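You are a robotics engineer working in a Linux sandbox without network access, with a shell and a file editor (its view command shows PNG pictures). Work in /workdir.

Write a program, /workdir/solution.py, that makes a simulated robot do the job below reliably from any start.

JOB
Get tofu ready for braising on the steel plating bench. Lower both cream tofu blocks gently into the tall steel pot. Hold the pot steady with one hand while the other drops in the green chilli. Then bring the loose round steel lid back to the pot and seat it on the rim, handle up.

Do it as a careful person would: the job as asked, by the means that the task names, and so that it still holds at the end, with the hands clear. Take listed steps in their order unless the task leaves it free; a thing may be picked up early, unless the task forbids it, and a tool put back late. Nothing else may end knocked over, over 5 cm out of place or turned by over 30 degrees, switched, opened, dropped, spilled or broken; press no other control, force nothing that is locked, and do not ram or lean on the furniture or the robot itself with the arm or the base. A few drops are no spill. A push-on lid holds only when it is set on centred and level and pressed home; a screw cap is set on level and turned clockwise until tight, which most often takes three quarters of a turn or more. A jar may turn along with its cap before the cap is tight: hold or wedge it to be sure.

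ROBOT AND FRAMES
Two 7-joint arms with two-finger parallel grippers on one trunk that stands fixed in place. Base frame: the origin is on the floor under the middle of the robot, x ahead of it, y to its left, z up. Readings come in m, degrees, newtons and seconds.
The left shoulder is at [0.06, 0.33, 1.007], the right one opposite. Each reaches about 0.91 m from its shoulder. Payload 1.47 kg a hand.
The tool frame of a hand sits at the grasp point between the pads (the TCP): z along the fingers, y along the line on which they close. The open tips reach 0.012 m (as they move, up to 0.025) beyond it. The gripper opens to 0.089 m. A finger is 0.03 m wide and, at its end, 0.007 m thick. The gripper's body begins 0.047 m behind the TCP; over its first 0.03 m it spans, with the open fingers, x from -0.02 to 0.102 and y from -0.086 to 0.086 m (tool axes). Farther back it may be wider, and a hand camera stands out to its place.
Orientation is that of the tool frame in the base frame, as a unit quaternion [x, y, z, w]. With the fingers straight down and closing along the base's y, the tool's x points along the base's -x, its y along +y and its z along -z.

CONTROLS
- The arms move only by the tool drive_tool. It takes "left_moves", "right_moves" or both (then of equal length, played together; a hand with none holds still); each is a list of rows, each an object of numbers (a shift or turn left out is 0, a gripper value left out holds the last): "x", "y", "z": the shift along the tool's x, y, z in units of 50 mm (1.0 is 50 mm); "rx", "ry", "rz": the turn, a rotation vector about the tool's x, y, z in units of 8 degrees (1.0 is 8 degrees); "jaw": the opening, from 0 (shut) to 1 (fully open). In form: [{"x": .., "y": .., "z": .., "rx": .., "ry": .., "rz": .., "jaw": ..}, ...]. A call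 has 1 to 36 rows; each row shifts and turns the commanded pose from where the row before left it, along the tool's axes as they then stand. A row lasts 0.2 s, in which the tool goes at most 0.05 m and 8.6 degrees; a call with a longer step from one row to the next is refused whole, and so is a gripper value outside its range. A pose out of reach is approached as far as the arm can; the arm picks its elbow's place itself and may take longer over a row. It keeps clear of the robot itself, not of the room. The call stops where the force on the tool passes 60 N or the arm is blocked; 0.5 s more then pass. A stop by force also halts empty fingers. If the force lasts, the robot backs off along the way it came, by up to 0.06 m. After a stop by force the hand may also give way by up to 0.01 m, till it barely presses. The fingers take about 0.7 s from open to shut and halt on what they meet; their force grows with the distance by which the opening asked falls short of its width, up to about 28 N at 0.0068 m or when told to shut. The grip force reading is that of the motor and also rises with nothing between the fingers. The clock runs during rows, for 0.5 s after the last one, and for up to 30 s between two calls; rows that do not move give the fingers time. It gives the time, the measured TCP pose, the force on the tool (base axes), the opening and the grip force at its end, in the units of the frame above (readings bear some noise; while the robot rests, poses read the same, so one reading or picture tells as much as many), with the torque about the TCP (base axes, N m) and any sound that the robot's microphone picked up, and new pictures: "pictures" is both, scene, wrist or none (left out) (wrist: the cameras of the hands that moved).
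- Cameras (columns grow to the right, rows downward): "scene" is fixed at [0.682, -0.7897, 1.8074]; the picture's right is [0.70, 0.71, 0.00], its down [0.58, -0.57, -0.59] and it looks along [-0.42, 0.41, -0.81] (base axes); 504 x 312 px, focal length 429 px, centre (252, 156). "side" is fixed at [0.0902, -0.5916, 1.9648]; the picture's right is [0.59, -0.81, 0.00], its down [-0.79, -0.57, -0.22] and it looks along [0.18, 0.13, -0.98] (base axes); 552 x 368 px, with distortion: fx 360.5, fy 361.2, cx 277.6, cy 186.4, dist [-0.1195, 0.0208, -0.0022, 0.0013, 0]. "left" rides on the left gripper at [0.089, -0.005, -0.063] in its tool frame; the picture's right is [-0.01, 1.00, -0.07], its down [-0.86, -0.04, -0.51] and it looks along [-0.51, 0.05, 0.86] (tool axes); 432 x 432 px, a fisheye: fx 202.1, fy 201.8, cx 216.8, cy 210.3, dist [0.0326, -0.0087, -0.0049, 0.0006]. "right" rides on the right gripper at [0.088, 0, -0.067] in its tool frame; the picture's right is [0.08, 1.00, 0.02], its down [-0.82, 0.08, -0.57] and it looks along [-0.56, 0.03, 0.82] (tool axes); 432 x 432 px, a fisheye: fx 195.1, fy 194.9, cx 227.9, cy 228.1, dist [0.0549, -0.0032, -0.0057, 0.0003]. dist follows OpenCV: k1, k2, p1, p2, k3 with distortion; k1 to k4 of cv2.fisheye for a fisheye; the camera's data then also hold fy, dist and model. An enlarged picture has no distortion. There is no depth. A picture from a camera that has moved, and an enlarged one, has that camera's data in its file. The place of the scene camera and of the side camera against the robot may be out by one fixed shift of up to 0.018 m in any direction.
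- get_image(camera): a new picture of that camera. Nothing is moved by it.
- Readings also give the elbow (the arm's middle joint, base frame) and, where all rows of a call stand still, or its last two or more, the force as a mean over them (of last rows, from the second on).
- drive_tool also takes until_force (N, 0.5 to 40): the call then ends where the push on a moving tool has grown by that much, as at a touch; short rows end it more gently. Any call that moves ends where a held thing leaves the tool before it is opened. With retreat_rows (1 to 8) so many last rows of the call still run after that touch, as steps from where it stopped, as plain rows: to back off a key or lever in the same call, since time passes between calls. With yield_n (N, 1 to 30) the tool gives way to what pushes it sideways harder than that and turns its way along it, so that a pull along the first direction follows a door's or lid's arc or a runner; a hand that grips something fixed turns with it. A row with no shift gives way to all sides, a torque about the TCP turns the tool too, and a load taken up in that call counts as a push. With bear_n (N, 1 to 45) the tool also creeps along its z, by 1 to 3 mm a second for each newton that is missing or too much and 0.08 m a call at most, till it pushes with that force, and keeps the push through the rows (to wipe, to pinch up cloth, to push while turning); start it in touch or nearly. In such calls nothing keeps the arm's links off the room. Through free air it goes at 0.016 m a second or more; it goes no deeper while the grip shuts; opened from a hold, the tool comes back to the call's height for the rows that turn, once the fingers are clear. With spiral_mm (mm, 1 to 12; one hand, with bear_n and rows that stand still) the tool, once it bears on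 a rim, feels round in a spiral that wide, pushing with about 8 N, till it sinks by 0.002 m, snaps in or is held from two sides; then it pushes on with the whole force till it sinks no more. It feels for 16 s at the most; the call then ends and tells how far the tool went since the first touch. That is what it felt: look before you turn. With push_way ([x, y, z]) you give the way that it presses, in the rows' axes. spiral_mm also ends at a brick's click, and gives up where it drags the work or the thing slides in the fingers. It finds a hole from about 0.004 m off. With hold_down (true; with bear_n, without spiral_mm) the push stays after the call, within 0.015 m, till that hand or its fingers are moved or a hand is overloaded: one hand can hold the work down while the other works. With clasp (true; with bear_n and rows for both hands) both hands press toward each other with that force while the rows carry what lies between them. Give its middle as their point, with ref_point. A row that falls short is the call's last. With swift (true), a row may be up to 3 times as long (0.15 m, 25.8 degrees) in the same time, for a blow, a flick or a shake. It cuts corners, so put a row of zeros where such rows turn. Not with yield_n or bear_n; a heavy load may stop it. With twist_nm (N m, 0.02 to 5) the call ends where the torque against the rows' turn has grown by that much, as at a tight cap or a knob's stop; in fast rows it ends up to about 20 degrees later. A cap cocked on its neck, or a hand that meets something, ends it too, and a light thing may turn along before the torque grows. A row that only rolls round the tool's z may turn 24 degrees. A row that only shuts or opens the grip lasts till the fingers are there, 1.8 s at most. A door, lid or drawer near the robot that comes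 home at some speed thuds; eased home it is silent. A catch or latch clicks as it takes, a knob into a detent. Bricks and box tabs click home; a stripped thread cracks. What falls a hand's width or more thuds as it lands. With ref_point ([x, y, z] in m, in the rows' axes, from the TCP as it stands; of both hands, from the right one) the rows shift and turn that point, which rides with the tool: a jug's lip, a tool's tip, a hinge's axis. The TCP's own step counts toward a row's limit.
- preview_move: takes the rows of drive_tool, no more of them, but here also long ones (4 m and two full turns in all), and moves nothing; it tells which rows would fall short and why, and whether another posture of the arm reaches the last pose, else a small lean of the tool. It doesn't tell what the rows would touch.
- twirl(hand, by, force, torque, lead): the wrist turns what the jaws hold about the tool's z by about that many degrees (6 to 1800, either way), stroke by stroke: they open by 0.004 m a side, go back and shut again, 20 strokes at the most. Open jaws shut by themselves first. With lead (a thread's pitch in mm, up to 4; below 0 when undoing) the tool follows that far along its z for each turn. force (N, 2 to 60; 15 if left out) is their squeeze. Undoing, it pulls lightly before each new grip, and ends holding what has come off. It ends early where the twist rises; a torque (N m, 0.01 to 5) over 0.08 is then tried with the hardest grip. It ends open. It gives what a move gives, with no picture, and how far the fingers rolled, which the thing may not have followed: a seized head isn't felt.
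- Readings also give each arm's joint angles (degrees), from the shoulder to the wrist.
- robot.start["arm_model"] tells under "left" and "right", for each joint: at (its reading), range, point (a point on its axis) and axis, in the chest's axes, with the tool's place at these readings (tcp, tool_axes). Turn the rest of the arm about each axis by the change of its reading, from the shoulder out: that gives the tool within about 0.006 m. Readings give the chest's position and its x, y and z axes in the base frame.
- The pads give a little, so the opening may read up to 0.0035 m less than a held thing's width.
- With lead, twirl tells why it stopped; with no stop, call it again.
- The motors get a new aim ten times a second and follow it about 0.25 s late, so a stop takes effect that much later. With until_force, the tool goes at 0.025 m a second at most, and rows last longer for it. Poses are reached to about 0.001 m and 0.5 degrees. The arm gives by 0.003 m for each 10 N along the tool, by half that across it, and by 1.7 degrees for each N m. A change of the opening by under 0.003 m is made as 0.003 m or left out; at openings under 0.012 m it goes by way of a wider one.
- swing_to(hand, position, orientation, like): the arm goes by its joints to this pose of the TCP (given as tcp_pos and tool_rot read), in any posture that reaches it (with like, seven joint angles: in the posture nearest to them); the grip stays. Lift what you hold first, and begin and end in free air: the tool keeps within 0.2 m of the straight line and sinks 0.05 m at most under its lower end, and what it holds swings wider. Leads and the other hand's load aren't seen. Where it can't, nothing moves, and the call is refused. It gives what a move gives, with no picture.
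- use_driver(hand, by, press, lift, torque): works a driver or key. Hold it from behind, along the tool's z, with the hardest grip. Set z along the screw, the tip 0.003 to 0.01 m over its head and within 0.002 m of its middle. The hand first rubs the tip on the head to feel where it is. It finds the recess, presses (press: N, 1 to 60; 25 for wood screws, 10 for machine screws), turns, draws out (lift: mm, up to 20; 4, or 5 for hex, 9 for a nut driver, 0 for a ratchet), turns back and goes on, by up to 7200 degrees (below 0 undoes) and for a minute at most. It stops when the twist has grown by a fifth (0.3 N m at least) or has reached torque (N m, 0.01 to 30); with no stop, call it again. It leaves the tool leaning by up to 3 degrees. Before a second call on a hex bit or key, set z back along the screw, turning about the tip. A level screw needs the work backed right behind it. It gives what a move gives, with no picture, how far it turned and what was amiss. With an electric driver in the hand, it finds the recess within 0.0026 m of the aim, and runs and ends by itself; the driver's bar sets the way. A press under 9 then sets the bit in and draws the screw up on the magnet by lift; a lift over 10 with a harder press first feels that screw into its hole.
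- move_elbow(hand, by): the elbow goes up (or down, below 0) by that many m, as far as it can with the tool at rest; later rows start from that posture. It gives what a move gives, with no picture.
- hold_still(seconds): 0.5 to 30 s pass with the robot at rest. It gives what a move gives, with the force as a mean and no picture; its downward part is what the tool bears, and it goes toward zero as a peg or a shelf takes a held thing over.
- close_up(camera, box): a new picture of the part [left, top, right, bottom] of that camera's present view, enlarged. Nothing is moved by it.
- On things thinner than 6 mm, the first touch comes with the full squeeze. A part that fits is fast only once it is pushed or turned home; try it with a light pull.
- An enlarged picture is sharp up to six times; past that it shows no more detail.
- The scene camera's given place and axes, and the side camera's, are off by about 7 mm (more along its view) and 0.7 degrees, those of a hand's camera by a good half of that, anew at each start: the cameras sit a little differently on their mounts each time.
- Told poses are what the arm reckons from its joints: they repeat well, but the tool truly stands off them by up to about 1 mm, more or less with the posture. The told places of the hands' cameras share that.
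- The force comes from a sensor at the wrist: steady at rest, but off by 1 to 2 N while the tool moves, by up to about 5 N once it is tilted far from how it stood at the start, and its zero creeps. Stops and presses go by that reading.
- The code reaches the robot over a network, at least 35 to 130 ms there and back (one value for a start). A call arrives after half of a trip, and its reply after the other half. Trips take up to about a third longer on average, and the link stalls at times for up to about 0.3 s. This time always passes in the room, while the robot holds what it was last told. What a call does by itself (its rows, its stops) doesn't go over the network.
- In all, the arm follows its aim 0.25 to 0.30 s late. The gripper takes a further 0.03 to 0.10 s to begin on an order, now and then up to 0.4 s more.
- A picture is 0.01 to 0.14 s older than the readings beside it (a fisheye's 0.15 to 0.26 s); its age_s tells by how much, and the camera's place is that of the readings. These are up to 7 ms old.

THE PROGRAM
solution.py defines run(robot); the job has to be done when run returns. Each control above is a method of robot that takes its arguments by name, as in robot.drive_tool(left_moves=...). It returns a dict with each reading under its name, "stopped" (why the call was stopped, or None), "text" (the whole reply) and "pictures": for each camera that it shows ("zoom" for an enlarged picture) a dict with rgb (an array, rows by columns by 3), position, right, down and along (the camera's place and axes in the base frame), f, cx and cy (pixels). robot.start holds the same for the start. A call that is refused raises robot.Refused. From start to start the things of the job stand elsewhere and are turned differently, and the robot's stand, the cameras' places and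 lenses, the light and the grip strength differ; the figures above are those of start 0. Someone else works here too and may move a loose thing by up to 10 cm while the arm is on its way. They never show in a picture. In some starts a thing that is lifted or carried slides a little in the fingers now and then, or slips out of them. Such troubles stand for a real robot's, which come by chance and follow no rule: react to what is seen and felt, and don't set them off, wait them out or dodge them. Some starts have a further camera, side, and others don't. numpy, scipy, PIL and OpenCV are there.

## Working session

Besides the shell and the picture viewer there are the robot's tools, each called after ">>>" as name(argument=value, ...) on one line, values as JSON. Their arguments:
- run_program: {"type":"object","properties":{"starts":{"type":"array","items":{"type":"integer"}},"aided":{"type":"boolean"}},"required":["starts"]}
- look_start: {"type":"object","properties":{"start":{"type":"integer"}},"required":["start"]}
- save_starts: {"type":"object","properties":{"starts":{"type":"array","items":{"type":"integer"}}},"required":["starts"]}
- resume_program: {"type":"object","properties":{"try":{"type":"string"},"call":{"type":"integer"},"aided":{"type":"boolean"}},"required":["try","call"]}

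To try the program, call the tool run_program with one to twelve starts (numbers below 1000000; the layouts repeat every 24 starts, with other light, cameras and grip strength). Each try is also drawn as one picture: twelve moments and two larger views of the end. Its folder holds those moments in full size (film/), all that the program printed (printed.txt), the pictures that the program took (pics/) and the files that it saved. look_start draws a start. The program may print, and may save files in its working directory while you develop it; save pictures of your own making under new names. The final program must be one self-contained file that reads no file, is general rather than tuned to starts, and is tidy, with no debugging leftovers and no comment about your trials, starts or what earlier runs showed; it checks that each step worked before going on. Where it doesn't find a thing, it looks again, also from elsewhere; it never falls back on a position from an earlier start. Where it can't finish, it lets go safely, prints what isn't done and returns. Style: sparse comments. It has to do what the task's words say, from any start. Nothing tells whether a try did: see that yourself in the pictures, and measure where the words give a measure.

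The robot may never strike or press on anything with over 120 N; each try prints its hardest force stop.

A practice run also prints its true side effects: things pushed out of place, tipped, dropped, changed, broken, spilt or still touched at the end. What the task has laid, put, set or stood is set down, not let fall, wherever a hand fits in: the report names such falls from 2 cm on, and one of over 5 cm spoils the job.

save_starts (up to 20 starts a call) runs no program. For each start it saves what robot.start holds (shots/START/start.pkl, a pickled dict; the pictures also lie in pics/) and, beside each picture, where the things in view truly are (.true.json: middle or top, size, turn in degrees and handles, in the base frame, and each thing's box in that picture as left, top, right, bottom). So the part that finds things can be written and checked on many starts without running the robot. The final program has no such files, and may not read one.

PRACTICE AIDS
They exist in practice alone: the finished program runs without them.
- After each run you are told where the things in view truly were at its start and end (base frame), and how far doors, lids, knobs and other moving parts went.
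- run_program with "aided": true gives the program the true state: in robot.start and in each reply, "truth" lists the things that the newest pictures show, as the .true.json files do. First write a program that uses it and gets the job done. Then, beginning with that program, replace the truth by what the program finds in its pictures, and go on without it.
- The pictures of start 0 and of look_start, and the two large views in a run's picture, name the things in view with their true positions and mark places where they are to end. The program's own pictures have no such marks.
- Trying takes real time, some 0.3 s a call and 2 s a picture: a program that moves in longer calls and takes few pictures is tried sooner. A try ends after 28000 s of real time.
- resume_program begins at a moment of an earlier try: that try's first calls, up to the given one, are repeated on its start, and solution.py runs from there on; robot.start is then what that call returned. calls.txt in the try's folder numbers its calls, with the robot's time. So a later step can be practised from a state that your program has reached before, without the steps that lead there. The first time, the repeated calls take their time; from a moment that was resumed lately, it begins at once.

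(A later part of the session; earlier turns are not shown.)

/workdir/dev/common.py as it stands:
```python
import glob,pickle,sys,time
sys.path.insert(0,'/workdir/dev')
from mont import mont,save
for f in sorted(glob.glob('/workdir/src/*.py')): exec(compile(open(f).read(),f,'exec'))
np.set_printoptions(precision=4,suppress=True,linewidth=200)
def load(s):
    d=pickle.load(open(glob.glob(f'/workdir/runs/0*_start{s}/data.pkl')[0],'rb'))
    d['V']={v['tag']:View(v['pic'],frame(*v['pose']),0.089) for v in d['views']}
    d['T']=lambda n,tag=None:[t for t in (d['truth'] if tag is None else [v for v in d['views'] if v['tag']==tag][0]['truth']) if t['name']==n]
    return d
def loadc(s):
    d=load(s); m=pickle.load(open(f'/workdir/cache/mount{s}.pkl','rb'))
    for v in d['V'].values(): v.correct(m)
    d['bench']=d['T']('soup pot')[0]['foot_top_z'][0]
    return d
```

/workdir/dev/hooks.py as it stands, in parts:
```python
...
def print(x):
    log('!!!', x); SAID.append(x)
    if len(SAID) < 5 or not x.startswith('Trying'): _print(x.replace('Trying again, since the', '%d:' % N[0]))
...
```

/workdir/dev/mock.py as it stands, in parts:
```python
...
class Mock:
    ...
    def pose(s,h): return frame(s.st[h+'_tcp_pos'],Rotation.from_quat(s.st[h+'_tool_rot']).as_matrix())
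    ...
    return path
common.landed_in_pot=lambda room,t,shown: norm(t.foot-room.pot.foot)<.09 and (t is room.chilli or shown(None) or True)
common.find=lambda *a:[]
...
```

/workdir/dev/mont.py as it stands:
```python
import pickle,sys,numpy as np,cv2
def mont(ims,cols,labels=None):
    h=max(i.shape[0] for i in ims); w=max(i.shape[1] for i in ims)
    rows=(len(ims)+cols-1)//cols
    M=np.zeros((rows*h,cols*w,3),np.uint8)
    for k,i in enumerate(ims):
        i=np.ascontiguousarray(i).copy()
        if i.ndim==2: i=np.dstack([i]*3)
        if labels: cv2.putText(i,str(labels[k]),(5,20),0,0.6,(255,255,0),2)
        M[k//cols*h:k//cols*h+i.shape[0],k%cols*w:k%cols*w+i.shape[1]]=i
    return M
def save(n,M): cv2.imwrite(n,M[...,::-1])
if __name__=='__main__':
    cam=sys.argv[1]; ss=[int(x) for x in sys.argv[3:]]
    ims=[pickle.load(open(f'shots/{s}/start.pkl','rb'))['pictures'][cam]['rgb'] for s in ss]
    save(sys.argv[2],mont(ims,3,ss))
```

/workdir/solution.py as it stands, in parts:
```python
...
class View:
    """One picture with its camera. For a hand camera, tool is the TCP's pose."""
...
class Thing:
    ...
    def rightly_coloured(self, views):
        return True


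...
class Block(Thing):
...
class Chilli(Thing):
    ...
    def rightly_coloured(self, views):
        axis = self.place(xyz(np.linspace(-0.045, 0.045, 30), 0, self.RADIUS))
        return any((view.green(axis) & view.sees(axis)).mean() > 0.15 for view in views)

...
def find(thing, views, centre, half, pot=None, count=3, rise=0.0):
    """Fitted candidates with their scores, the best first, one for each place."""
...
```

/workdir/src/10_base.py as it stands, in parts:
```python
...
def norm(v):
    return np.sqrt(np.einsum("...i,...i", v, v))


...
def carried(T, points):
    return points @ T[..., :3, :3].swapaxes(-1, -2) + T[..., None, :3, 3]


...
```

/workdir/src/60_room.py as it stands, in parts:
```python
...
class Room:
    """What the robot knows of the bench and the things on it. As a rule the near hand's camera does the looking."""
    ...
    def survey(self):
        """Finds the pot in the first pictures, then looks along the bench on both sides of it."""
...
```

>>> run_program(starts=[471,472,473,474,475,476,477,478,479,480,481,482])

```text
start 471: the program ran to its end; ended at 540 s after 286 calls; force stops 0; side effects: none; picture: runs/162_start471/film.png
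truly, at the start (base frame, m): tofu block middle [0.532, -0.344, 0.83]; soup pot middle [0.464, -0.538, 0.905], turned 147.0 degrees; tofu block middle [0.624, -0.252, 0.83]; chilli middle [0.535, -0.226, 0.825], turned 175.0 degrees; pot lid middle [0.003, -0.708, 0.835], turned 132.0 degrees
truly, at the end (base frame, m): tofu block middle [0.494, -0.521, 0.856]; soup pot middle [0.464, -0.538, 0.905], turned 147.0 degrees; tofu block middle [0.436, -0.554, 0.856]; chilli middle [0.457, -0.535, 0.829], turned 129.0 degrees; pot lid middle [0.466, -0.537, 1.015], turned 150.0 degrees
truly, parts that move: induction plate heat dial turns from 210 (shut) to 0 (open) degrees: 210 at the start, 210 to 210 on the way, 210 at the end; rice cooker lid latch turns from 0 (shut) to 20 (open) degrees: -0 at the start, -0 to -0 on the way, -0 at the end; microwave time dial turns from 0 (shut) to 330 (open) degrees: 0 at the start, 0 to 0 on the way, 0 at the end; fan switch turns from 0 (shut) to 34 (open) degrees: -0 at the start, -0 to -0 on the way, -0 at the end

start 472: the program ran to its end; ended at 738 s after 391 calls; force stops 0; side effects: none; picture: runs/162_start472/film.png
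truly, at the start (base frame, m): tofu block middle [0.706, -0.182, 0.826]; soup pot middle [0.538, -0.264, 0.901], turned -167.0 degrees; tofu block middle [0.797, -0.091, 0.827]; chilli middle [0.707, -0.029, 0.821], turned 128.0 degrees; pot lid middle [0.272, -0.491, 0.832], turned -42.0 degrees
truly, at the end (base frame, m): tofu block middle [0.554, -0.234, 0.852]; soup pot middle [0.538, -0.262, 0.901], turned -167.0 degrees; tofu block middle [0.523, -0.292, 0.852]; chilli middle [0.526, -0.267, 0.886], turned 15.0 degrees; pot lid middle [0.536, -0.263, 1.012], turned 10.0 degrees
truly, parts that move: induction plate heat dial turns from 210 (shut) to 0 (open) degrees: 210 at the start, 210 to 210 on the way, 210 at the end
Trying again, since the right hand lost what it held.
Trying again, since the right hand lost what it held.

start 473: the program ran to its end; ended at 746 s after 404 calls; force stops 0; side effects: none; picture: runs/162_start473/film.png
truly, at the start (base frame, m): tofu block middle [0.521, -0.342, 0.841]; soup pot middle [0.424, -0.532, 0.916], turned 113.0 degrees; tofu block middle [0.615, -0.251, 0.841]; chilli middle [0.301, -0.364, 0.836], turned 3.0 degrees; pot lid middle [0.115, -0.644, 0.846], turned 74.0 degrees
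truly, at the end (base frame, m): tofu block middle [0.453, -0.514, 0.866]; soup pot middle [0.424, -0.532, 0.916], turned 113.0 degrees; tofu block middle [0.397, -0.548, 0.867]; chilli middle [0.432, -0.539, 0.844], turned -69.0 degrees; pot lid middle [0.425, -0.53, 1.026], turned -70.0 degrees
truly, parts that move: induction plate heat dial turns from 210 (shut) to 0 (open) degrees: 210 at the start, 210 to 210 on the way, 210 at the end; microwave time dial turns from 0 (shut) to 330 (open) degrees: 0 at the start, 0 to 0 on the way, 0 at the end
Trying again, since the right hand lost what it held.

start 474: the program ran to its end; ended at 739 s after 384 calls; force stops 0; side effects: none; picture: runs/162_start474/film.png
truly, at the start (base frame, m): tofu block middle [0.531, -0.388, 0.826]; soup pot middle [0.434, -0.552, 0.901], turned 139.0 degrees; tofu block middle [0.621, -0.294, 0.827]; chilli middle [0.574, -0.16, 0.821], turned 47.0 degrees; pot lid middle [0.192, -0.633, 0.831], turned 160.0 degrees
truly, at the end (base frame, m): tofu block middle [0.464, -0.535, 0.851]; soup pot middle [0.434, -0.552, 0.901], turned 139.0 degrees; tofu block middle [0.404, -0.574, 0.851]; chilli middle [0.434, -0.553, 0.826], turned 127.0 degrees; pot lid middle [0.436, -0.552, 1.011], turned -40.0 degrees
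truly, parts that move: induction plate heat dial turns from 210 (shut) to 0 (open) degrees: 210 at the start, 210 to 210 on the way, 210 at the end; microwave time dial turns from 0 (shut) to 330 (open) degrees: 0 at the start, 0 to 0 on the way, 0 at the end

start 475: the program ran to its end; ended at 540 s after 262 calls; force stops 0; side effects: none; picture: runs/162_start475/film.png
truly, at the start (base frame, m): tofu block middle [0.5, -0.433, 0.83]; soup pot middle [0.415, -0.613, 0.905], turned 104.0 degrees; tofu block middle [0.597, -0.347, 0.831]; chilli middle [0.292, -0.469, 0.825], turned 42.0 degrees; pot lid middle [0.081, -0.67, 0.835], turned -156.0 degrees
truly, at the end (base frame, m): tofu block middle [0.448, -0.608, 0.855]; soup pot middle [0.415, -0.612, 0.905], turned 104.0 degrees; tofu block middle [0.38, -0.619, 0.856]; chilli middle [0.414, -0.609, 0.896], turned 1.0 degrees; pot lid middle [0.415, -0.612, 1.015], turned -81.0 degrees
truly, parts that move: induction plate heat dial turns from 210 (shut) to 0 (open) degrees: 210 at the start, 210 to 210 on the way, 210 at the end; microwave time dial turns from 0 (shut) to 330 (open) degrees: 0 at the start, 0 to 0 on the way, 0 at the end

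start 476: the program ran to its end; ended at 470 s after 245 calls; force stops 0; side effects: none; picture: runs/162_start476/film.png
truly, at the start (base frame, m): tofu block middle [0.471, -0.379, 0.837]; soup pot middle [0.305, -0.457, 0.912], turned -141.0 degrees; tofu block middle [0.558, -0.283, 0.837]; chilli middle [0.442, -0.274, 0.832], turned -164.0 degrees; pot lid middle [0.047, -0.764, 0.842], turned 33.0 degrees
truly, at the end (base frame, m): tofu block middle [0.324, -0.427, 0.862]; soup pot middle [0.306, -0.457, 0.912], turned -140.0 degrees; tofu block middle [0.288, -0.485, 0.862]; chilli middle [0.327, -0.481, 0.869], turned 0.0 degrees; pot lid middle [0.305, -0.458, 1.022], turned 40.0 degrees
truly, parts that move: induction plate heat dial turns from 210 (shut) to 0 (open) degrees: 210 at the start, 210 to 210 on the way, 210 at the end; rice cooker lid latch turns from 0 (shut) to 20 (open) degrees: -0 at the start, -0 to -0 on the way, -0 at the end
Trying again, since the lid or something near it has moved.

start 477: the program ran to its end; ended at 1092 s after 718 calls; force stops 0; side effects: none; picture: runs/162_start477/film.png
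truly, at the start (base frame, m): tofu block middle [0.348, -0.633, 0.844]; soup pot middle [0.152, -0.574, 0.919], turned 117.0 degrees; tofu block middle [0.477, -0.648, 0.844]; chilli middle [0.596, -0.58, 0.839], turned 58.0 degrees; pot lid middle [-0.066, -0.524, 0.849], turned 176.0 degrees
truly, at the end (base frame, m): tofu block middle [0.348, -0.633, 0.844]; soup pot middle [0.152, -0.574, 0.919], turned 117.0 degrees; tofu block middle [0.477, -0.648, 0.844]; chilli middle [0.596, -0.58, 0.839], turned 58.0 degrees; pot lid middle [-0.066, -0.524, 0.849], turned 176.0 degrees
truly, parts that move: induction plate heat dial turns from 210 (shut) to 0 (open) degrees: 210 at the start, 210 to 210 on the way, 210 at the end; fan switch turns from 0 (shut) to 34 (open) degrees: -0 at the start, -0 to -0 on the way, -0 at the end; rice cooker lid latch turns from 0 (shut) to 20 (open) degrees: -0 at the start, -0 to -0 on the way, -0 at the end; rice cooker lid turns from 0 (shut) to 88 (open) degrees: -0 at the start, -0 to -0 on the way, -0 at the end
Trying again, since there is no room to work on the tofu.
Trying again, since there is no room to work on the tofu.
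Trying again, since there is no room to work on the tofu.
Trying again, since there is no room to work on the tofu.
Trying again, since there is no room to work on the tofu.
Trying again, since there is no room to work on the tofu.
Trying again, since there is no room to work on the tofu.
Trying again, since there is no room to work on the tofu.
Trying again, since there is no room to work on the tofu.
Trying again, since there is no room to work on the tofu.
Trying again, since there is no room to work on the tofu.
Trying again, since there is no room to work on the tofu.
Trying again, since there is no room to work on the tofu.
Trying again, since there is no room to work on the tofu.
Trying again, since there is no room to work on the tofu.
Trying again, since there is no room to work on the tofu.
Trying again, since there is no room to work on the tofu.
Trying again, since there is no room to work on the tofu.
Trying again, since there is no room to work on the tofu.
Trying again, since there is no room to work on the tofu.
Trying again, since there is no room to work on the tofu.
Trying again, since there is no room to work on the tofu.
Trying again, since there is no room to work on the tofu.
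Trying again, since there is no room to work on the tofu.
Stopped, since every try went wrong. Not done: both tofu blocks into the pot; the chilli into the held pot; the lid onto the pot.

start 478: the program ran to its end; ended at 752 s after 402 calls; force stops 0; side effects: none; picture: runs/162_start478/film.png
truly, at the start (base frame, m): tofu block middle [0.57, -0.284, 0.839]; soup pot middle [0.43, -0.391, 0.915], turned 58.0 degrees; tofu block middle [0.656, -0.186, 0.84]; chilli middle [0.694, -0.07, 0.835], turned 177.0 degrees; pot lid middle [0.234, -0.567, 0.845], turned 61.0 degrees
truly, at the end (base frame, m): tofu block middle [0.442, -0.358, 0.865]; soup pot middle [0.43, -0.391, 0.915], turned 59.0 degrees; tofu block middle [0.42, -0.424, 0.865]; chilli middle [0.421, -0.39, 0.837], turned 157.0 degrees; pot lid middle [0.43, -0.391, 1.025], turned 60.0 degrees
truly, parts that move: induction plate heat dial turns from 210 (shut) to 0 (open) degrees: 210 at the start, 210 to 210 on the way, 210 at the end
Trying again, since the right hand lost what it held.
Trying again, since the right hand lost what it held.
Trying again, since the right hand is empty.

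start 479: the program ran to its end; ended at 668 s after 336 calls; force stops 0; side effects: none; picture: runs/162_start479/film.png
truly, at the start (base frame, m): tofu block middle [0.559, -0.263, 0.843]; soup pot middle [0.475, -0.398, 0.918], turned -41.0 degrees; tofu block middle [0.638, -0.16, 0.843]; chilli middle [0.624, -0.041, 0.838], turned -172.0 degrees; pot lid middle [0.193, -0.636, 0.848], turned 88.0 degrees
truly, at the end (base frame, m): tofu block middle [0.485, -0.366, 0.868]; soup pot middle [0.475, -0.397, 0.918], turned -41.0 degrees; tofu block middle [0.469, -0.43, 0.868]; chilli middle [0.475, -0.404, 0.908], turned -90.0 degrees; pot lid middle [0.475, -0.399, 1.028], turned 140.0 degrees
truly, parts that move: induction plate heat dial turns from 210 (shut) to 0 (open) degrees: 210 at the start, 210 to 210 on the way, 210 at the end

start 480: the program ran to its end; ended at 658 s after 328 calls; force stops 0; side effects: none; picture: runs/162_start480/film.png
truly, at the start (base frame, m): tofu block middle [0.524, -0.366, 0.834]; soup pot middle [0.385, -0.459, 0.909], turned 83.0 degrees; tofu block middle [0.623, -0.277, 0.834]; chilli middle [0.562, -0.183, 0.829], turned -128.0 degrees; pot lid middle [0.065, -0.669, 0.839], turned -112.0 degrees
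truly, at the end (base frame, m): tofu block middle [0.396, -0.428, 0.859]; soup pot middle [0.385, -0.46, 0.909], turned 83.0 degrees; tofu block middle [0.376, -0.492, 0.859]; chilli middle [0.351, -0.46, 0.831], turned 80.0 degrees; pot lid middle [0.386, -0.459, 1.019], turned -99.0 degrees
truly, parts that move: induction plate heat dial turns from 210 (shut) to 0 (open) degrees: 210 at the start, 210 to 210 on the way, 210 at the end; microwave time dial turns from 0 (shut) to 330 (open) degrees: 0 at the start, 0 to 0 on the way, 0 at the end

start 481: the program ran to its end; ended at 542 s after 288 calls; force stops 0; side effects: none; picture: runs/162_start481/film.png
truly, at the start (base frame, m): tofu block middle [0.534, -0.345, 0.827]; soup pot middle [0.403, -0.518, 0.902], turned 144.0 degrees; tofu block middle [0.629, -0.252, 0.827]; chilli middle [0.536, -0.165, 0.822], turned -124.0 degrees; pot lid middle [0.159, -0.637, 0.832], turned 115.0 degrees
truly, at the end (base frame, m): tofu block middle [0.435, -0.502, 0.852]; soup pot middle [0.404, -0.518, 0.902], turned 144.0 degrees; tofu block middle [0.375, -0.532, 0.852]; chilli middle [0.4, -0.511, 0.825], turned -61.0 degrees; pot lid middle [0.404, -0.518, 1.012], turned 140.0 degrees
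truly, parts that move: induction plate heat dial turns from 210 (shut) to 0 (open) degrees: 210 at the start, 210 to 210 on the way, 210 at the end

start 482: the program ran to its end; ended at 506 s after 260 calls; force stops 0; side effects: none; picture: runs/162_start482/film.png
truly, at the start (base frame, m): tofu block middle [0.541, -0.309, 0.84]; soup pot middle [0.427, -0.439, 0.915], turned -35.0 degrees; tofu block middle [0.634, -0.218, 0.84]; chilli middle [0.583, -0.355, 0.835], turned -139.0 degrees; pot lid middle [0.077, -0.688, 0.846], turned -39.0 degrees
truly, at the end (base frame, m): tofu block middle [0.397, -0.455, 0.866]; soup pot middle [0.427, -0.439, 0.915], turned -35.0 degrees; tofu block middle [0.455, -0.423, 0.866]; chilli middle [0.428, -0.439, 0.84], turned 117.0 degrees; pot lid middle [0.429, -0.44, 1.026], turned -30.0 degrees
truly, parts that move: induction plate heat dial turns from 210 (shut) to 0 (open) degrees: 210 at the start, 210 to 210 on the way, 210 at the end; rice cooker lid latch turns from 0 (shut) to 20 (open) degrees: -0 at the start, -0 to -0 on the way, -0 at the end; rice cooker lid turns from 0 (shut) to 88 (open) degrees: -0 at the start, -0 to -0 on the way, -0 at the end; fan switch turns from 0 (shut) to 34 (open) degrees: -0 at the start, -0 to -0 on the way, -0 at the end
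Trying again, since the fingers missed the lid.
```

View /workdir/runs/162_start477/film.png

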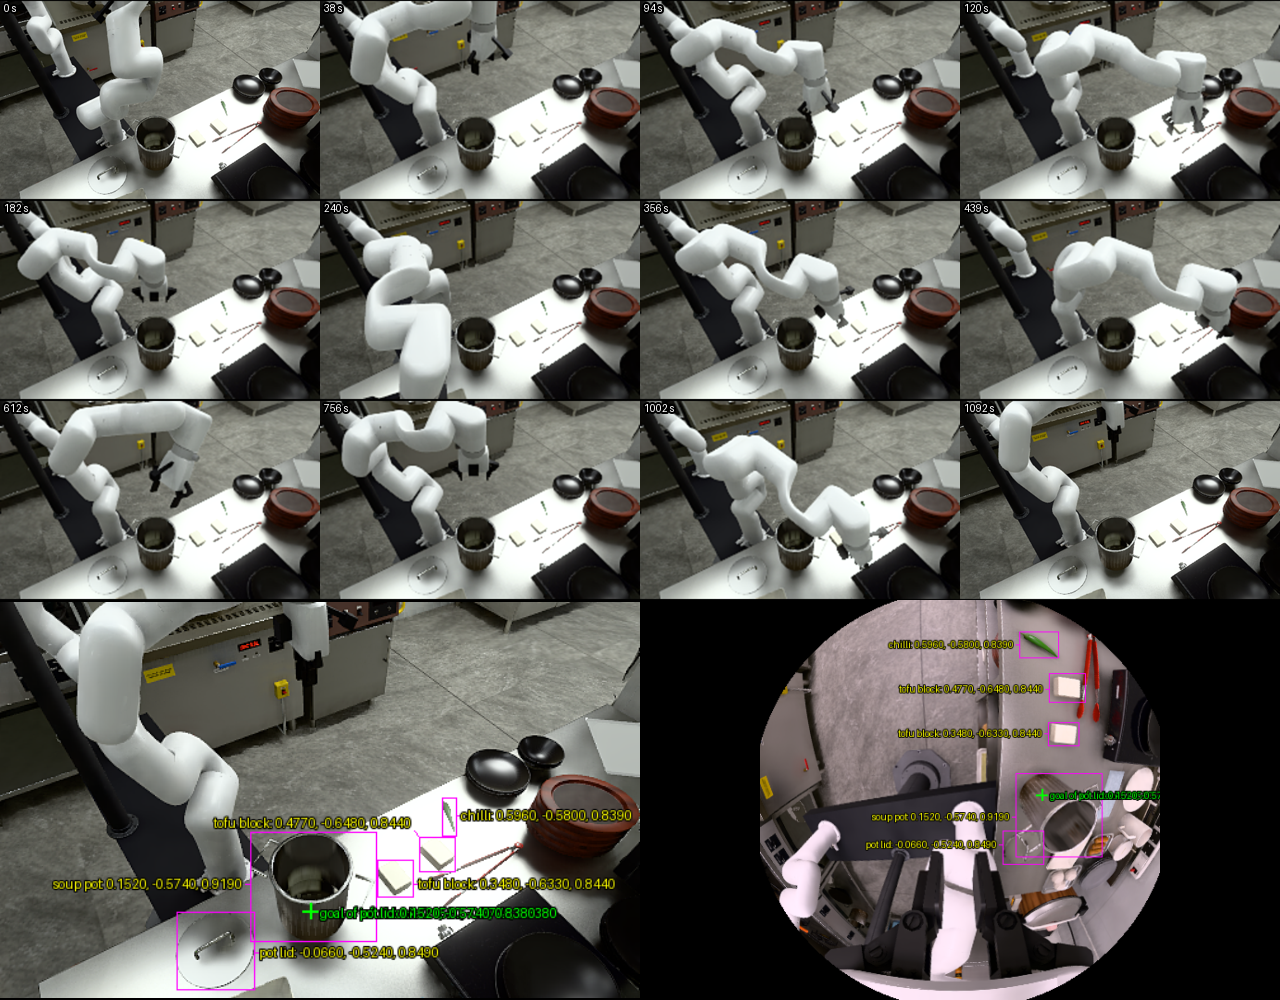

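```bash
cd /workdir; ls runs/162_start477/pics | grep -c png; ls runs/162_start477/pics | grep png | sed -n '1,6p;$p' | tr '\n' ' '; python3 - <<'E'
import glob, json, numpy as np
from PIL import Image
fs=sorted(glob.glob('/workdir/runs/162_start477/pics/*zoom*.png')); print(len(fs))
o=[]
for f in fs:
    j=json.load(open(f[:-4]+'.json')); p,a=np.array(j['position']),np.array(j['along']); o.append('%s:%.2f,%.2f'%(f.split('/')[-1][:3],*(p+a*(0.84-p[2])/a[2])[:2]))
print(*o[:40])
sel=fs[-4:]
im=Image.new('RGB',(1400,350))
for i,f in enumerate(sel): im.paste(Image.open(f).resize((350,350)),(350*i,0))
im.save('/workdir/v/a.png')
E
```

```text
340
000_left.png 000_right.png 000_scene.png 000_side.png 006_right.png 007_zoom.png 767_zoom.png 168
007:-0.15,-0.68 011:-0.21,-0.66 016:0.13,-0.58 020:0.22,-0.34 025:0.39,-0.59 030:0.42,-0.66 035:0.48,-0.49 040:0.32,-0.70 045:0.35,-0.57 050:0.31,-0.54 055:0.25,-0.59 060:0.37,-0.65 065:0.44,-0.48 069:0.35,-0.61 074:0.18,-0.85 079:0.33,-0.74 083:0.08,-0.83 088:0.26,-0.55 092:0.08,-0.72 098:-0.06,-0.63 104:0.13,-0.61 109:-0.12,-0.60 114:0.19,-0.70 118:0.07,-0.93 123:0.54,-0.45 129:0.23,-0.47 133:-0.22,-0.76 138:-0.07,-0.63 143:-0.14,-0.56 149:0.49,-0.25 154:0.22,-0.14 160:0.30,-0.41 166:-0.26,-0.72 170:-0.49,-0.60 175:-0.07,-0.59 181:0.35,-0.57 185:0.31,-0.54 189:0.25,-0.59 194:0.53,-0.62 198:0.00,-0.54
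```

>>> save_starts(starts=[477])

```text
shots/477: start.pkl, pics/000_scene.true.json, pics/000_right.true.json, pics/000_left.true.json, pics/000_side.true.json
```

```bash
cd /workdir; sed -n '/    def locate/,$p' src/60_room.py; cat > dev/t_477.py <<'E'
import common
keep={k:getattr(common.Room,k) for k in('snap','spot','glance','agrees')}; k2={k:getattr(common,k) for k in('fit','find','landed_in_pot')}
from mock import *
import glob,json
from PIL import Image
for k,v in keep.items(): setattr(Room,k,v)
for k,v in k2.items(): setattr(common,k,v)
fs=iter(sorted(f for f in glob.glob('/workdir/runs/162_start477/pics/*.png') if '/000_' not in f))
class Replay(Mock):
    def pic(s,key):
        f=next(fs); j=json.load(open(f[:-4]+'.json')); j['rgb']=np.array(Image.open(f).convert('RGB'))
        d=norm(carried(s.pose('right'),s.cam)[0]-j['position'])
        if key!='zoom': print(f[-13:-10],'%.0f'%(1000*d),'/'.join(x.name for x in traceback.extract_stack()[2:-5]),flush=True)
        if d>0.03: raise SystemExit
        return dict(s.st,pictures={key:j})
    def get_image(s,camera): return s.pic(camera)
    def close_up(s,camera,box): return s.pic('zoom')
st=pickle.load(open('/workdir/shots/477/start.pkl','rb')); rb=Replay(st); rb.cam=carried(inv(rb.pose('right')),np.array([st['pictures']['right']['position']]))
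room=Room(rb)
try: room.survey()
except BaseException as e: print('END',repr(e))
print(room.height,room.pot,room.lid,room.blocks,room.chilli,room.tongs,sep='\n')
if room.bench: print({k:v for k,v in vars(room.bench).items() if np.size(v)<5})
E
cd dev; timeout 150 python3 t_477.py 2>&1 | cut -c1-330 | tail -50
```

```text
    def locate(self, thing, yaw=None):
        """Looks at a thing afresh and notes where it is now. Gives the pictures that showed it."""
        outward = azimuth(thing.foot - self.near.chain.shoulder)
        ways, wides = [yaw, outward + 60, outward - 60], []
        for _ in range(4):
            before = thing.foot
            views = self.inspect(thing, ways[len(wides) % 3], len(wides))
            if not self.spot(thing, views[1:], 0.13):
                wides.append(views[0])
            elif norm(thing.foot - before) < 0.04:
                self.glance(views[0], thing)
                return views
        return self.seek(thing, wides or views)

    def leads(self, thing, views):
        """Where a thing may be: by these pictures first, then by new ones from all along the bench."""
        yield from self.sightings(thing, views, at_height(thing.foot, self.height), 0.6, 6)[:3]
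        shoulder = self.near.chain.shoulder
        for aside in (20, -20, 0, 45, -45, 70, -70):
            with contextlib.suppress(Blocked):
                place = at_height(shoulder + 0.48 * heading(azimuth(thing.foot - shoulder) + aside), self.height)
                yield from self.sightings(thing, self.look(place, 0.42, 0.31)[1:], place, 0.28, 4)[:2]

    def check(self, thing, guess, again):
        """(sureness, look-alike, pictures) from a close look at a lead."""
        with contextlib.suppress(Blocked):
            pair = self.inspect(guess, azimuth(guess.foot - self.near.chain.shoulder) + next(self.sides), again)
            found = self.sightings(thing, pair[1:], guess.foot, 0.04, 1)
            if found:
                return *found[0], pair
        return 0, None, None

    def seek(self, thing, views):
        """Checks the leads until one is sure, or else takes the best. Gives its pictures."""
        checked, best = [], (0.7, None, None)
        for _, guess in self.leads(thing, views):
            for again in range(sum(norm(guess.foot - place) < 0.03 for place in checked), 3):
                checked.append(guess.foot)
                result = self.check(thing, guess, again)
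                best = max(best, result, key=lambda found: found[0])
                if not 0.7 < result[0] <= 1:
                    break
            if best[0] > 1:
                break
        if best[1] is None:
            raise Lost(f"the {thing.NAME} is nowhere to be seen")
        thing.become(best[1])
        return best[2]

    def sightings(self, thing, views, centre, half, count):
        """(sureness, look-alike), the surest first. 1 is sure, and being at the thing's last place adds to it."""
        twins = [block for block in self.blocks if block is not thing] if isinstance(thing, Block) else []
        found = []
        for seen, score in find(thing, views, centre, half, self.cover(thing), count):
            moved = norm(seen.foot - thing.foot)
            on_bench = self.bench is None or self.bench.room(seen.foot) > 0 or moved < 0.13
            if on_bench and seen.rightly_coloured(views) and all(norm(seen.foot - twin.foot) > 0.038 for twin in twins):
                found.append((score / thing.SURE + 0.3 * (moved < 0.02), seen))
        return sorted(found, key=lambda pair: -pair[0])

    def spot(self, thing, views, half):
        """Moves a thing to where the pictures show it; False if they don't."""
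        found = self.sightings(thing, views, thing.foot, half, 2)
        sure = bool(found) and found[0][0] > 1
        if sure:
            thing.become(found[0][1])
        return sure

    def agrees(self, thing, views, share, within=0.008):
        """Whether the pictures show a thing where it is believed to be."""
        seen, score = fit(thing, views, self.cover(thing), shift=0.002)
        return score > share * thing.SURE and norm(seen.foot - thing.foot) < within

    def chilli_in_hand(self):
        """Whether green shows between the fingers, where a grip too slack to be felt may still hold the chilli."""
        x, z = choices(np.arange(-0.01, 0.011, 0.002), np.arange(0, 0.021, 0.002))
        wide, _ = self.snap(self.near.pose[:3, 3], 0.05)
        return wide.green(carried(self.near.pose, xyz(x, 0, z))).mean() > 0.3

    def lacks(self, view, thing):
        """Whether a picture shows the thing's place without the thing."""
        shown = view.sees(thing.place(thing.outline()[:, :3]), self.cover(thing))
        return shown.mean() > 0.7 and not self.agrees(thing, [view], 0.7, 0.025)

    def glance(self, view, *known):
        """Notices other things that are plainly no longer where they were; True if there are any."""
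        moved = False
        for thing in self.things():
            if thing not in (self.bench, *known) and norm((thing.middle - view.position)[:2]) < 0.33:
                before = thing.foot
                if self.lacks(view, thing) and self.spot(thing, [view], 0.13):
                    moved |= norm(thing.foot - before) > 0.02
        return moved

059 1 take_stock/seek/check/inspect
064 1 take_stock/seek/check/inspect
068 1 take_stock/seek/leads
073 2 take_stock/seek/check/inspect
078 1 take_stock/seek/check/inspect
082 1 take_stock/seek/check/inspect
087 1 take_stock/seek/check/inspect
091 2 take_stock/seek/leads
097 2 take_stock/seek/check/inspect
103 0 take_stock/seek/check/inspect
108 1 take_stock/seek/check/inspect
113 3 take_stock/seek/leads
117 2 take_stock/seek/check/inspect
122 1 take_stock/seek/leads
128 0 take_stock/seek/check/inspect
132 2 take_stock/seek/leads
137 0 take_stock/seek/check/inspect
142 1 take_stock/seek/check/inspect
148 1 take_stock/seek/leads
153 0 take_stock/seek/check/inspect
159 1 take_stock/seek/check/inspect
165 3 take_stock/seek/leads
169 1 take_stock/seek/check/inspect
174 1 take_stock/seek/check/inspect
180 0 take_stock/seek/check/inspect
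184 1 take_stock/seek/check/inspect
188 1 take_stock/seek/check/inspect
193 1 take_stock/seek/check/inspect
197 1 take_stock/seek/check/inspect
202 1 take_stock/locate/inspect
206 0 
210 1 
215 1 
219 0 
223 0 
228 1 take_stock/seek/check/inspect
233 1 take_stock/seek/check/inspect
238 1 take_stock/seek/check/inspect
243 1 take_stock/seek/check/inspect
247 1 take_stock/seek/check/inspect
253 1 take_stock/seek/check/inspect
258 1 take_stock/seek/check/inspect
262 68 take_stock/seek/check/inspect
END SystemExit()
0.830233897677787
Pot(foot=array([ 0.1543, -0.5759,  0.8302]), yaw=np.float64(116.77628492370351), scale=np.float64(1.0))
Lid(foot=array([ 0.1543, -0.5759,  0.8302]), yaw=0.0, scale=1.0)
[Block(foot=array([ 0.4787, -0.6493,  0.8302]), yaw=np.float64(85.9939112960501), scale=np.float64(1.0), size=(0.068, 0.048, 0.03)), Block(foot=array([ 0.1543, -0.5759,  0.8302]), yaw=0.0, scale=1.0, size=(0.068, 0.048, 0.03))]
Chilli(foot=array([ 0.1543, -0.5759,  0.8302]), yaw=0.0, scale=1.0)
Tongs(foot=array([ 0.6558, -0.7618,  0.8302]), yaw=np.float64(171.57257658730856), scale=np.float64(1.0))
```

```bash
cd /workdir; sed -n '/    def survey/,/    def locate/p' src/60_room.py; sed -n '/^class Bench/,/^class [A-Z]\|^def /p' src/*.py | head -90; python3 - <<'E'
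import glob, json, numpy as np
fs=sorted(glob.glob('/workdir/runs/162_start477/pics/*zoom*.png'))
o=[]
for f in fs[50:]:
    j=json.load(open(f[:-4]+'.json')); p=np.array(j['position']); w=j.get('width',0)
    from PIL import Image
    W,H=Image.open(f).size
    a=np.array(j['along'])+(W/2-j['cx'])/j['f']*np.array(j['right'])+(H/2-j['cy'])/j['f']*np.array(j['down']); o.append('%s:%.2f,%.2f'%(f.split('/')[-1][:3],*(p+a*(0.845-p[2])/a[2])[:2]))
print(*o[:75],'...',*o[-6:])
E
```

```text
    def survey(self):
        """Finds the pot in the first pictures, then looks along the bench on both sides of it."""
        hands = {arm.name: arm.pose for arm in (self.near, self.far)}
        guesses = pot_guesses([View(picture, hands.get(name)) for name, picture in self.robot.start["pictures"].items()])
        safe = min(pose[2, 3] for pose in hands.values()) - 0.42
        for attempt in range(5):
            guess = guesses[0]
            self.near, self.far = sorted((self.near, self.far), key=lambda arm: norm(arm.chain.shoulder - guess.foot))
            self.height = max(guess.foot[2], min(safe, guess.foot[2] + 0.04))
            self.far.park()
            views = self.sweep(guess.foot)
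            found = [pair for z in np.arange(-0.075, 0.08, 0.015)
                     for pair in find(Pot(), views[::2], guess.foot + z * UP, 0.2, count=1, rise=0.006)]
            pot, score = max(found, key=lambda pair: pair[1])
            if score < 0.25:
                guesses.append(guesses.pop(0))
                continue
            self.pot, self.height, guesses[0] = pot, pot.foot[2], pot
            close = self.take_stock(views)
            unmoved = all(self.agrees(thing, views, 0.4, 0.02) for thing in close)
            if attempt > 1 or (unmoved and not any(self.lacks(view, pot) for view in views[::2])):
                return self.measure(views, close)
        raise Lost("the pot is nowhere to be seen")

    def sweep(self, centre):
        views = []
        for along, yaw, tilt in [(-0.3, 20, 30), (-0.15, 100, 0), (0, -110, 30), (0.15, -30, 0), (0.3, 70, 15)]:
            target = at_height(centre - self.near.chain.outward * along * heading(azimuth(centre) + 90), self.height)
            poses = self.lookouts(target, 0.46, azimuth(target - self.near.chain.shoulder) + yaw, tilt)
            if any(self.near.swing(pose) for pose in itertools.islice(poses, 4)):
                views += self.snap(target, 0.36)
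        self.mount = calibrate(views)
        return [view.correct(self.mount) for view in views]

    def take_stock(self, views):
        """Finds every thing. Gives, for each, the pictures that showed it from close by."""
        foot = self.pot.foot
        tongs, score = find(Tongs(), views, foot, 0.62, self.pot, 2)[0]
        self.tongs = tongs if score > Tongs.SURE else None
        self.blocks, self.chilli, self.lid = [Block(foot), Block(foot)], Chilli(foot), Lid(foot)
        close = {thing: self.seek(thing, views) for thing in (*self.blocks, self.chilli, self.lid)}
        return {**close, self.pot: self.locate(self.pot)}

    def measure(self, views, close):
        """Maps the bench, feels its height, and fits the camera's mount and the things' places and sizes to that."""
        views = views + [view for pair in close.values() for view in pair]
        small = [thing for thing in (self.chilli, self.tongs, *self.blocks) if thing]
        self.bench = Bench(views, self.pot, self.lid, small)
        error = self.height - self.touch_bench()
        self.height = self.bench.height = self.height - error
        self.mount = calibrate(views, self.mount[2] + error if abs(error) > 0.006 else None)
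        views = [view.correct(self.mount) for view in views]
        for thing in (self.pot, self.lid, *small):
            thing.foot = at_height(thing.foot, self.height)
            its_views, cover = close.get(thing, views)[1:], self.cover(thing)
            sized = fit(thing, its_views, cover, grow=0.02)[0]
            thing.become(sized if abs(sized.scale - 1) > 0.025 else fit(thing, its_views, cover)[0])

    def spots(self, centre, half, room, skip=()):
        """Places on the bench with that much free room around them."""
        spots = level_grid(at_height(centre, self.height), half, 0.025).reshape(-1, 3)
        spots = spots[self.free(spots, skip) >= room]
        return spots[np.argsort(norm(spots - centre))]

    def free(self, points, skip=()):
        loose = [thing.distance(points) for thing in self.things() if thing is not self.bench and thing not in skip]
        return np.min([self.bench.room(points), *loose], axis=0)

    def touch_bench(self):
        """The bench's height by a touch that agrees with the pictures or with a touch elsewhere."""
        arm, touches = self.near, []
        centre = (self.pot.foot + self.blocks[0].foot + self.blocks[1].foot) / 3
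        spots = self.spots(centre, 0.35, 0.04)
        k, yaw = choices(np.arange(len(spots)), np.arange(0, 360, 30))
        poses = frame(spots[k] + tip_reach(0.02) * UP, pointing_down(yaw))
        cost = 4 * norm(spots[k] - centre) + tight(self.free(spots[k]), 0.04, 0.07)
        for _ in range(4):
            found = ranked(cost, lambda some: arm.penalty(poses[some], 0.02, arm.obstacles()))
            pose = poses[few(found, 1, "touch the bench")[0][1]]
            arm.travel(raised(pose, 0.045), gap=0.02)
            touched = arm.feel(raised(pose, -0.025), 4)
            height = arm.pose[2, 3] - tip_reach(0.02)
            arm.move(raised(pose, 0.05))
            if touched and (abs(height - self.height) < 0.007 or any(abs(height - other) < 0.0025 for other in touches)):
                return height
            touches.append(height)
            cost += 3 * (norm(poses[:, :3, 3] - pose[:3, 3]) < 0.07)
        raise Trouble("the bench's top can't be felt")

    def inspect(self, thing, yaw, again):
        """Pictures from close above a thing. Each further look comes from another side, where the steel glares differently."""
        above = 0.39 if self.near.held else 0.32 if self.cover(thing) else 0.44
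        offset = 0.1 * bool(again) * heading(azimuth(thing.foot - self.near.chain.shoulder) + 120 * again)
        return self.look(thing.middle, above, 0.17, yaw, offset=offset)

    def locate(self, thing, yaw=None):
class Bench:
    """The top's height, its front edge, and where other things stand on it."""
    HALF, STEP, CLUTTER_HEIGHT = 0.72, 0.004, 0.13

    def __init__(self, views, pot, lid, things):
        self.height = pot.foot[2]
        self.grid = level_grid(pot.foot, self.HALF, self.STEP)
        layers, seen = seen_from_above(views, self.grid, pot)
        self.inward, self.edge = self._front_edge(layers, pot)
        behind = self.grid @ self.inward > self.edge
        busy = layers[..., BUSY]
        mirrors_pot = norm(self.grid - pot.foot) < 0.17
        plain = busy < np.percentile(busy[behind & (seen > 0.3)], 15) + np.where(mirrors_pot, 0.34, 0.19)
        plain &= layers[..., LIGHT] * (seen + 0.1) > 0.55 * seen
        known = np.min([thing.distance(self.grid) for thing in things + [pot]], axis=0) < 0.025
        known |= ndimage.binary_dilation(seen < 0.5, iterations=2) & (norm(self.grid - pot.foot) < 0.2)
        labels, _ = ndimage.label(ndimage.binary_opening(behind & (plain | known), iterations=3))
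        middle = len(labels) // 2
        free = (labels == labels[middle, middle]) | (behind & (lid.distance(self.grid) < 0.02))
        holes, n = ndimage.label(~free)
        free |= (np.bincount(holes.ravel(), minlength=n + 1) * self.STEP**2 < 0.0012)[holes]
        clutter = ndimage.binary_opening(~free & behind, iterations=4)
        self._room = self.STEP * ndimage.distance_transform_edt(free)
        self._clutter = self.STEP * (ndimage.distance_transform_edt(~clutter) - ndimage.distance_transform_edt(clutter))

    def _front_edge(self, layers, pot):
        best = (-np.inf,)
        facing = azimuth(pot.foot)
        for yaw in np.arange(facing - 80, facing + 80, 0.5):
            way = np.radians(2 * (yaw + 90))
            agree = layers[..., 0] * np.cos(way) + layers[..., 1] * np.sin(way)
            votes, bins = np.histogram((pot.foot - self.grid) @ heading(yaw), 60, (0.03, 0.39), weights=agree)
            best = max(best, (votes.max(), yaw, bins[votes.argmax()] + 0.003))
        return heading(best[1]), pot.foot @ heading(best[1]) - best[2]

    def _read(self, table, points):
        cells = np.clip(np.round((points - self.grid[0, 0]) / self.STEP).astype(int), 0, len(table) - 1)
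        return table[cells[..., 0], cells[..., 1]]

    def room(self, points):
        """How far the free top reaches around each point."""
        return self._read(self._room, points)

    def distance(self, points):
        aside, above = self._read(self._clutter, points), points[..., 2] - self.height - self.CLUTTER_HEIGHT
        return np.hypot(np.maximum(aside, 0), np.maximum(above, 0)) + np.minimum(np.maximum(aside, above), 0)


# ---------------------------------------------------------------- moving an arm

class Arm:
248:0.38,-0.63 254:0.33,-0.72 259:0.40,-0.46 263:0.45,-0.74 267:0.47,-0.64 272:0.43,-0.67 276:0.23,-0.91 280:0.23,-0.94 284:0.29,-0.93 289:0.51,-0.79 293:0.13,-0.80 297:-0.22,-0.73 301:-0.01,-0.71 306:-0.11,-0.71 310:0.19,-0.83 315:0.04,-0.99 319:0.54,-0.57 325:0.24,-0.59 330:0.28,-0.39 334:-0.07,-0.77 340:-0.18,-0.66 344:-0.01,-0.79 348:0.58,-0.37 353:0.30,-0.33 359:0.28,-0.11 364:-0.34,-0.59 369:-0.58,-0.57 373:-0.21,-0.68 378:0.61,-0.61 384:-0.04,-0.54 388:0.20,-0.58 392:-0.13,-0.64 396:-0.22,-0.65 401:0.17,-0.59 405:0.21,-0.33 409:0.48,-0.43 414:0.35,-0.66 418:0.51,-0.64 422:0.47,-0.73 426:0.50,-0.47 430:0.44,-0.67 434:0.40,-0.75 438:0.27,-0.89 443:0.07,-0.84 447:0.34,-0.75 452:0.20,-0.48 456:0.03,-0.86 461:-0.00,-0.71 466:-0.15,-0.56 471:-0.07,-1.05 475:0.28,-0.82 479:-0.06,-0.78 483:-0.07,-0.81 487:-0.03,-0.82 491:0.47,-0.58 497:0.29,-0.39 501:-0.07,-0.77 505:-0.17,-0.66 510:0.13,-0.62 515:0.58,-0.37 521:0.30,-0.33 526:0.28,-0.11 531:-0.34,-0.59 536:-0.58,-0.57 540:-0.20,-0.68 544:-0.15,-0.72 549:0.38,-0.63 553:0.61,-0.61 559:-0.04,-0.54 563:0.19,-0.58 576:0.24,-0.92 580:0.23,-0.93 584:0.27,-0.89 588:0.22,-0.94 592:0.27,-0.89 ... 747:0.27,-0.90 751:0.22,-0.94 755:0.27,-0.89 759:0.22,-0.94 763:0.27,-0.89 767:0.22,-0.94
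```

View /workdir/v/a.png

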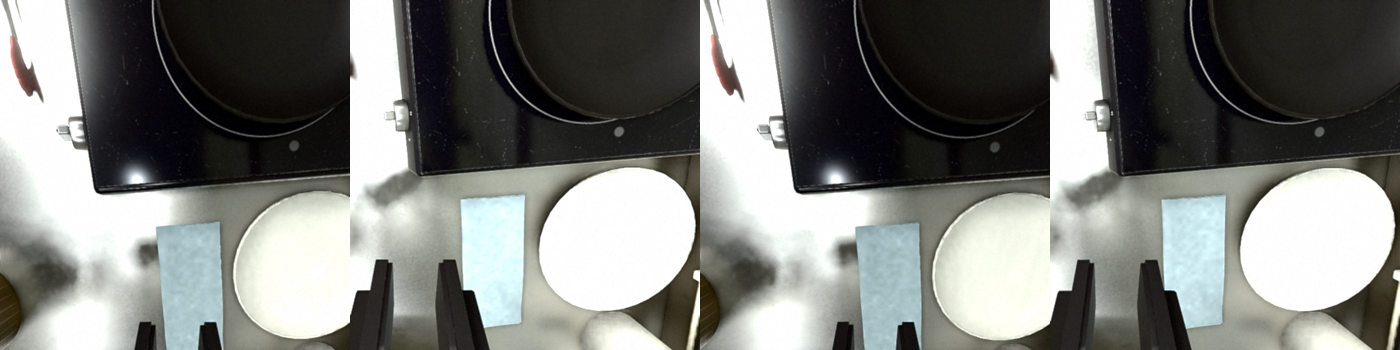

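```bash
cd /workdir; python3 - <<'E'
from PIL import Image
im=Image.new('RGB',(1500,300))
for i,n in enumerate(['045','050','055','060','414']): im.paste(Image.open(f'/workdir/runs/162_start477/pics/{n}_zoom.png').resize((300,300)),(300*i,0))
im.save('/workdir/v/a.png')
E
cd dev; cat > t_477b.py <<'E'
from common import *
import json
from PIL import Image
for n in ['045','050','055','060','181','185','189','414','549','580','767']:
    f=f'/workdir/runs/162_start477/pics/{n}_zoom'; j=json.load(open(f+'.json')); j['rgb']=np.array(Image.open(f+'.png').convert('RGB')); v=View(j)
    c=np.array([.348,-.633,.83] if int(n)<570 else [.25,-.91,.83])
    b,s=find(Block(),[v],c,0.04,None,1)[0]; print(n,b.foot.round(3),b.size,'%.2f'%(s/b.SURE),b.rightly_coloured([v]))
E
timeout 60 python3 t_477b.py; cd ..; cmp solution.py bak/v160.py && echo unchanged
```

```text
045 [ 0.353 -0.632  0.83 ] (0.068, 0.048, 0.03) 0.74 True
050 [ 0.345 -0.636  0.83 ] (0.068, 0.048, 0.03) 0.63 True
055 [ 0.341 -0.632  0.83 ] (0.068, 0.03, 0.048) 0.94 True
060 [ 0.343 -0.632  0.83 ] (0.068, 0.048, 0.03) 1.65 True
181 [ 0.353 -0.632  0.83 ] (0.068, 0.048, 0.03) 0.84 True
185 [ 0.345 -0.636  0.83 ] (0.068, 0.048, 0.03) 0.62 True
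189 [ 0.341 -0.632  0.83 ] (0.068, 0.03, 0.048) 1.04 True
414 [ 0.353 -0.633  0.83 ] (0.068, 0.048, 0.03) 0.59 True
549 [ 0.345 -0.633  0.83 ] (0.068, 0.048, 0.03) 1.24 True
580 [ 0.231 -0.885  0.83 ] (0.068, 0.03, 0.048) 1.00 True
767 [ 0.231 -0.888  0.83 ] (0.068, 0.03, 0.048) 1.01 True
unchanged
```

View /workdir/v/a.png

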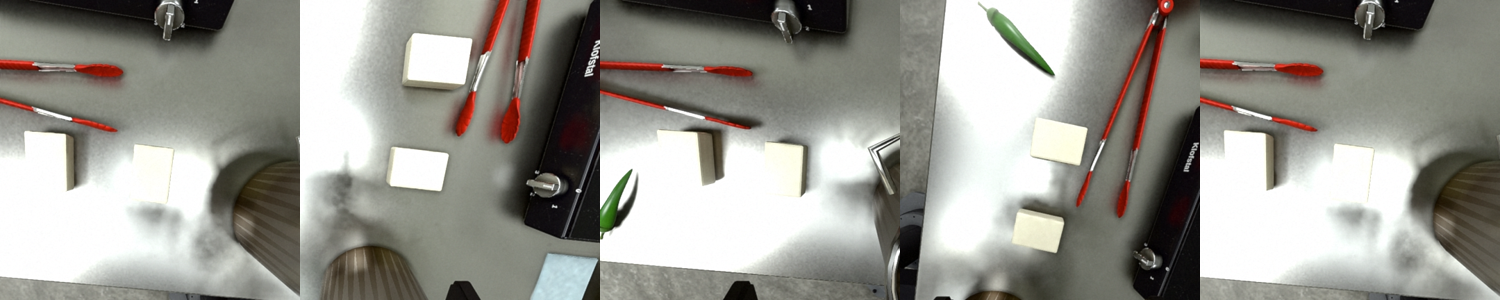

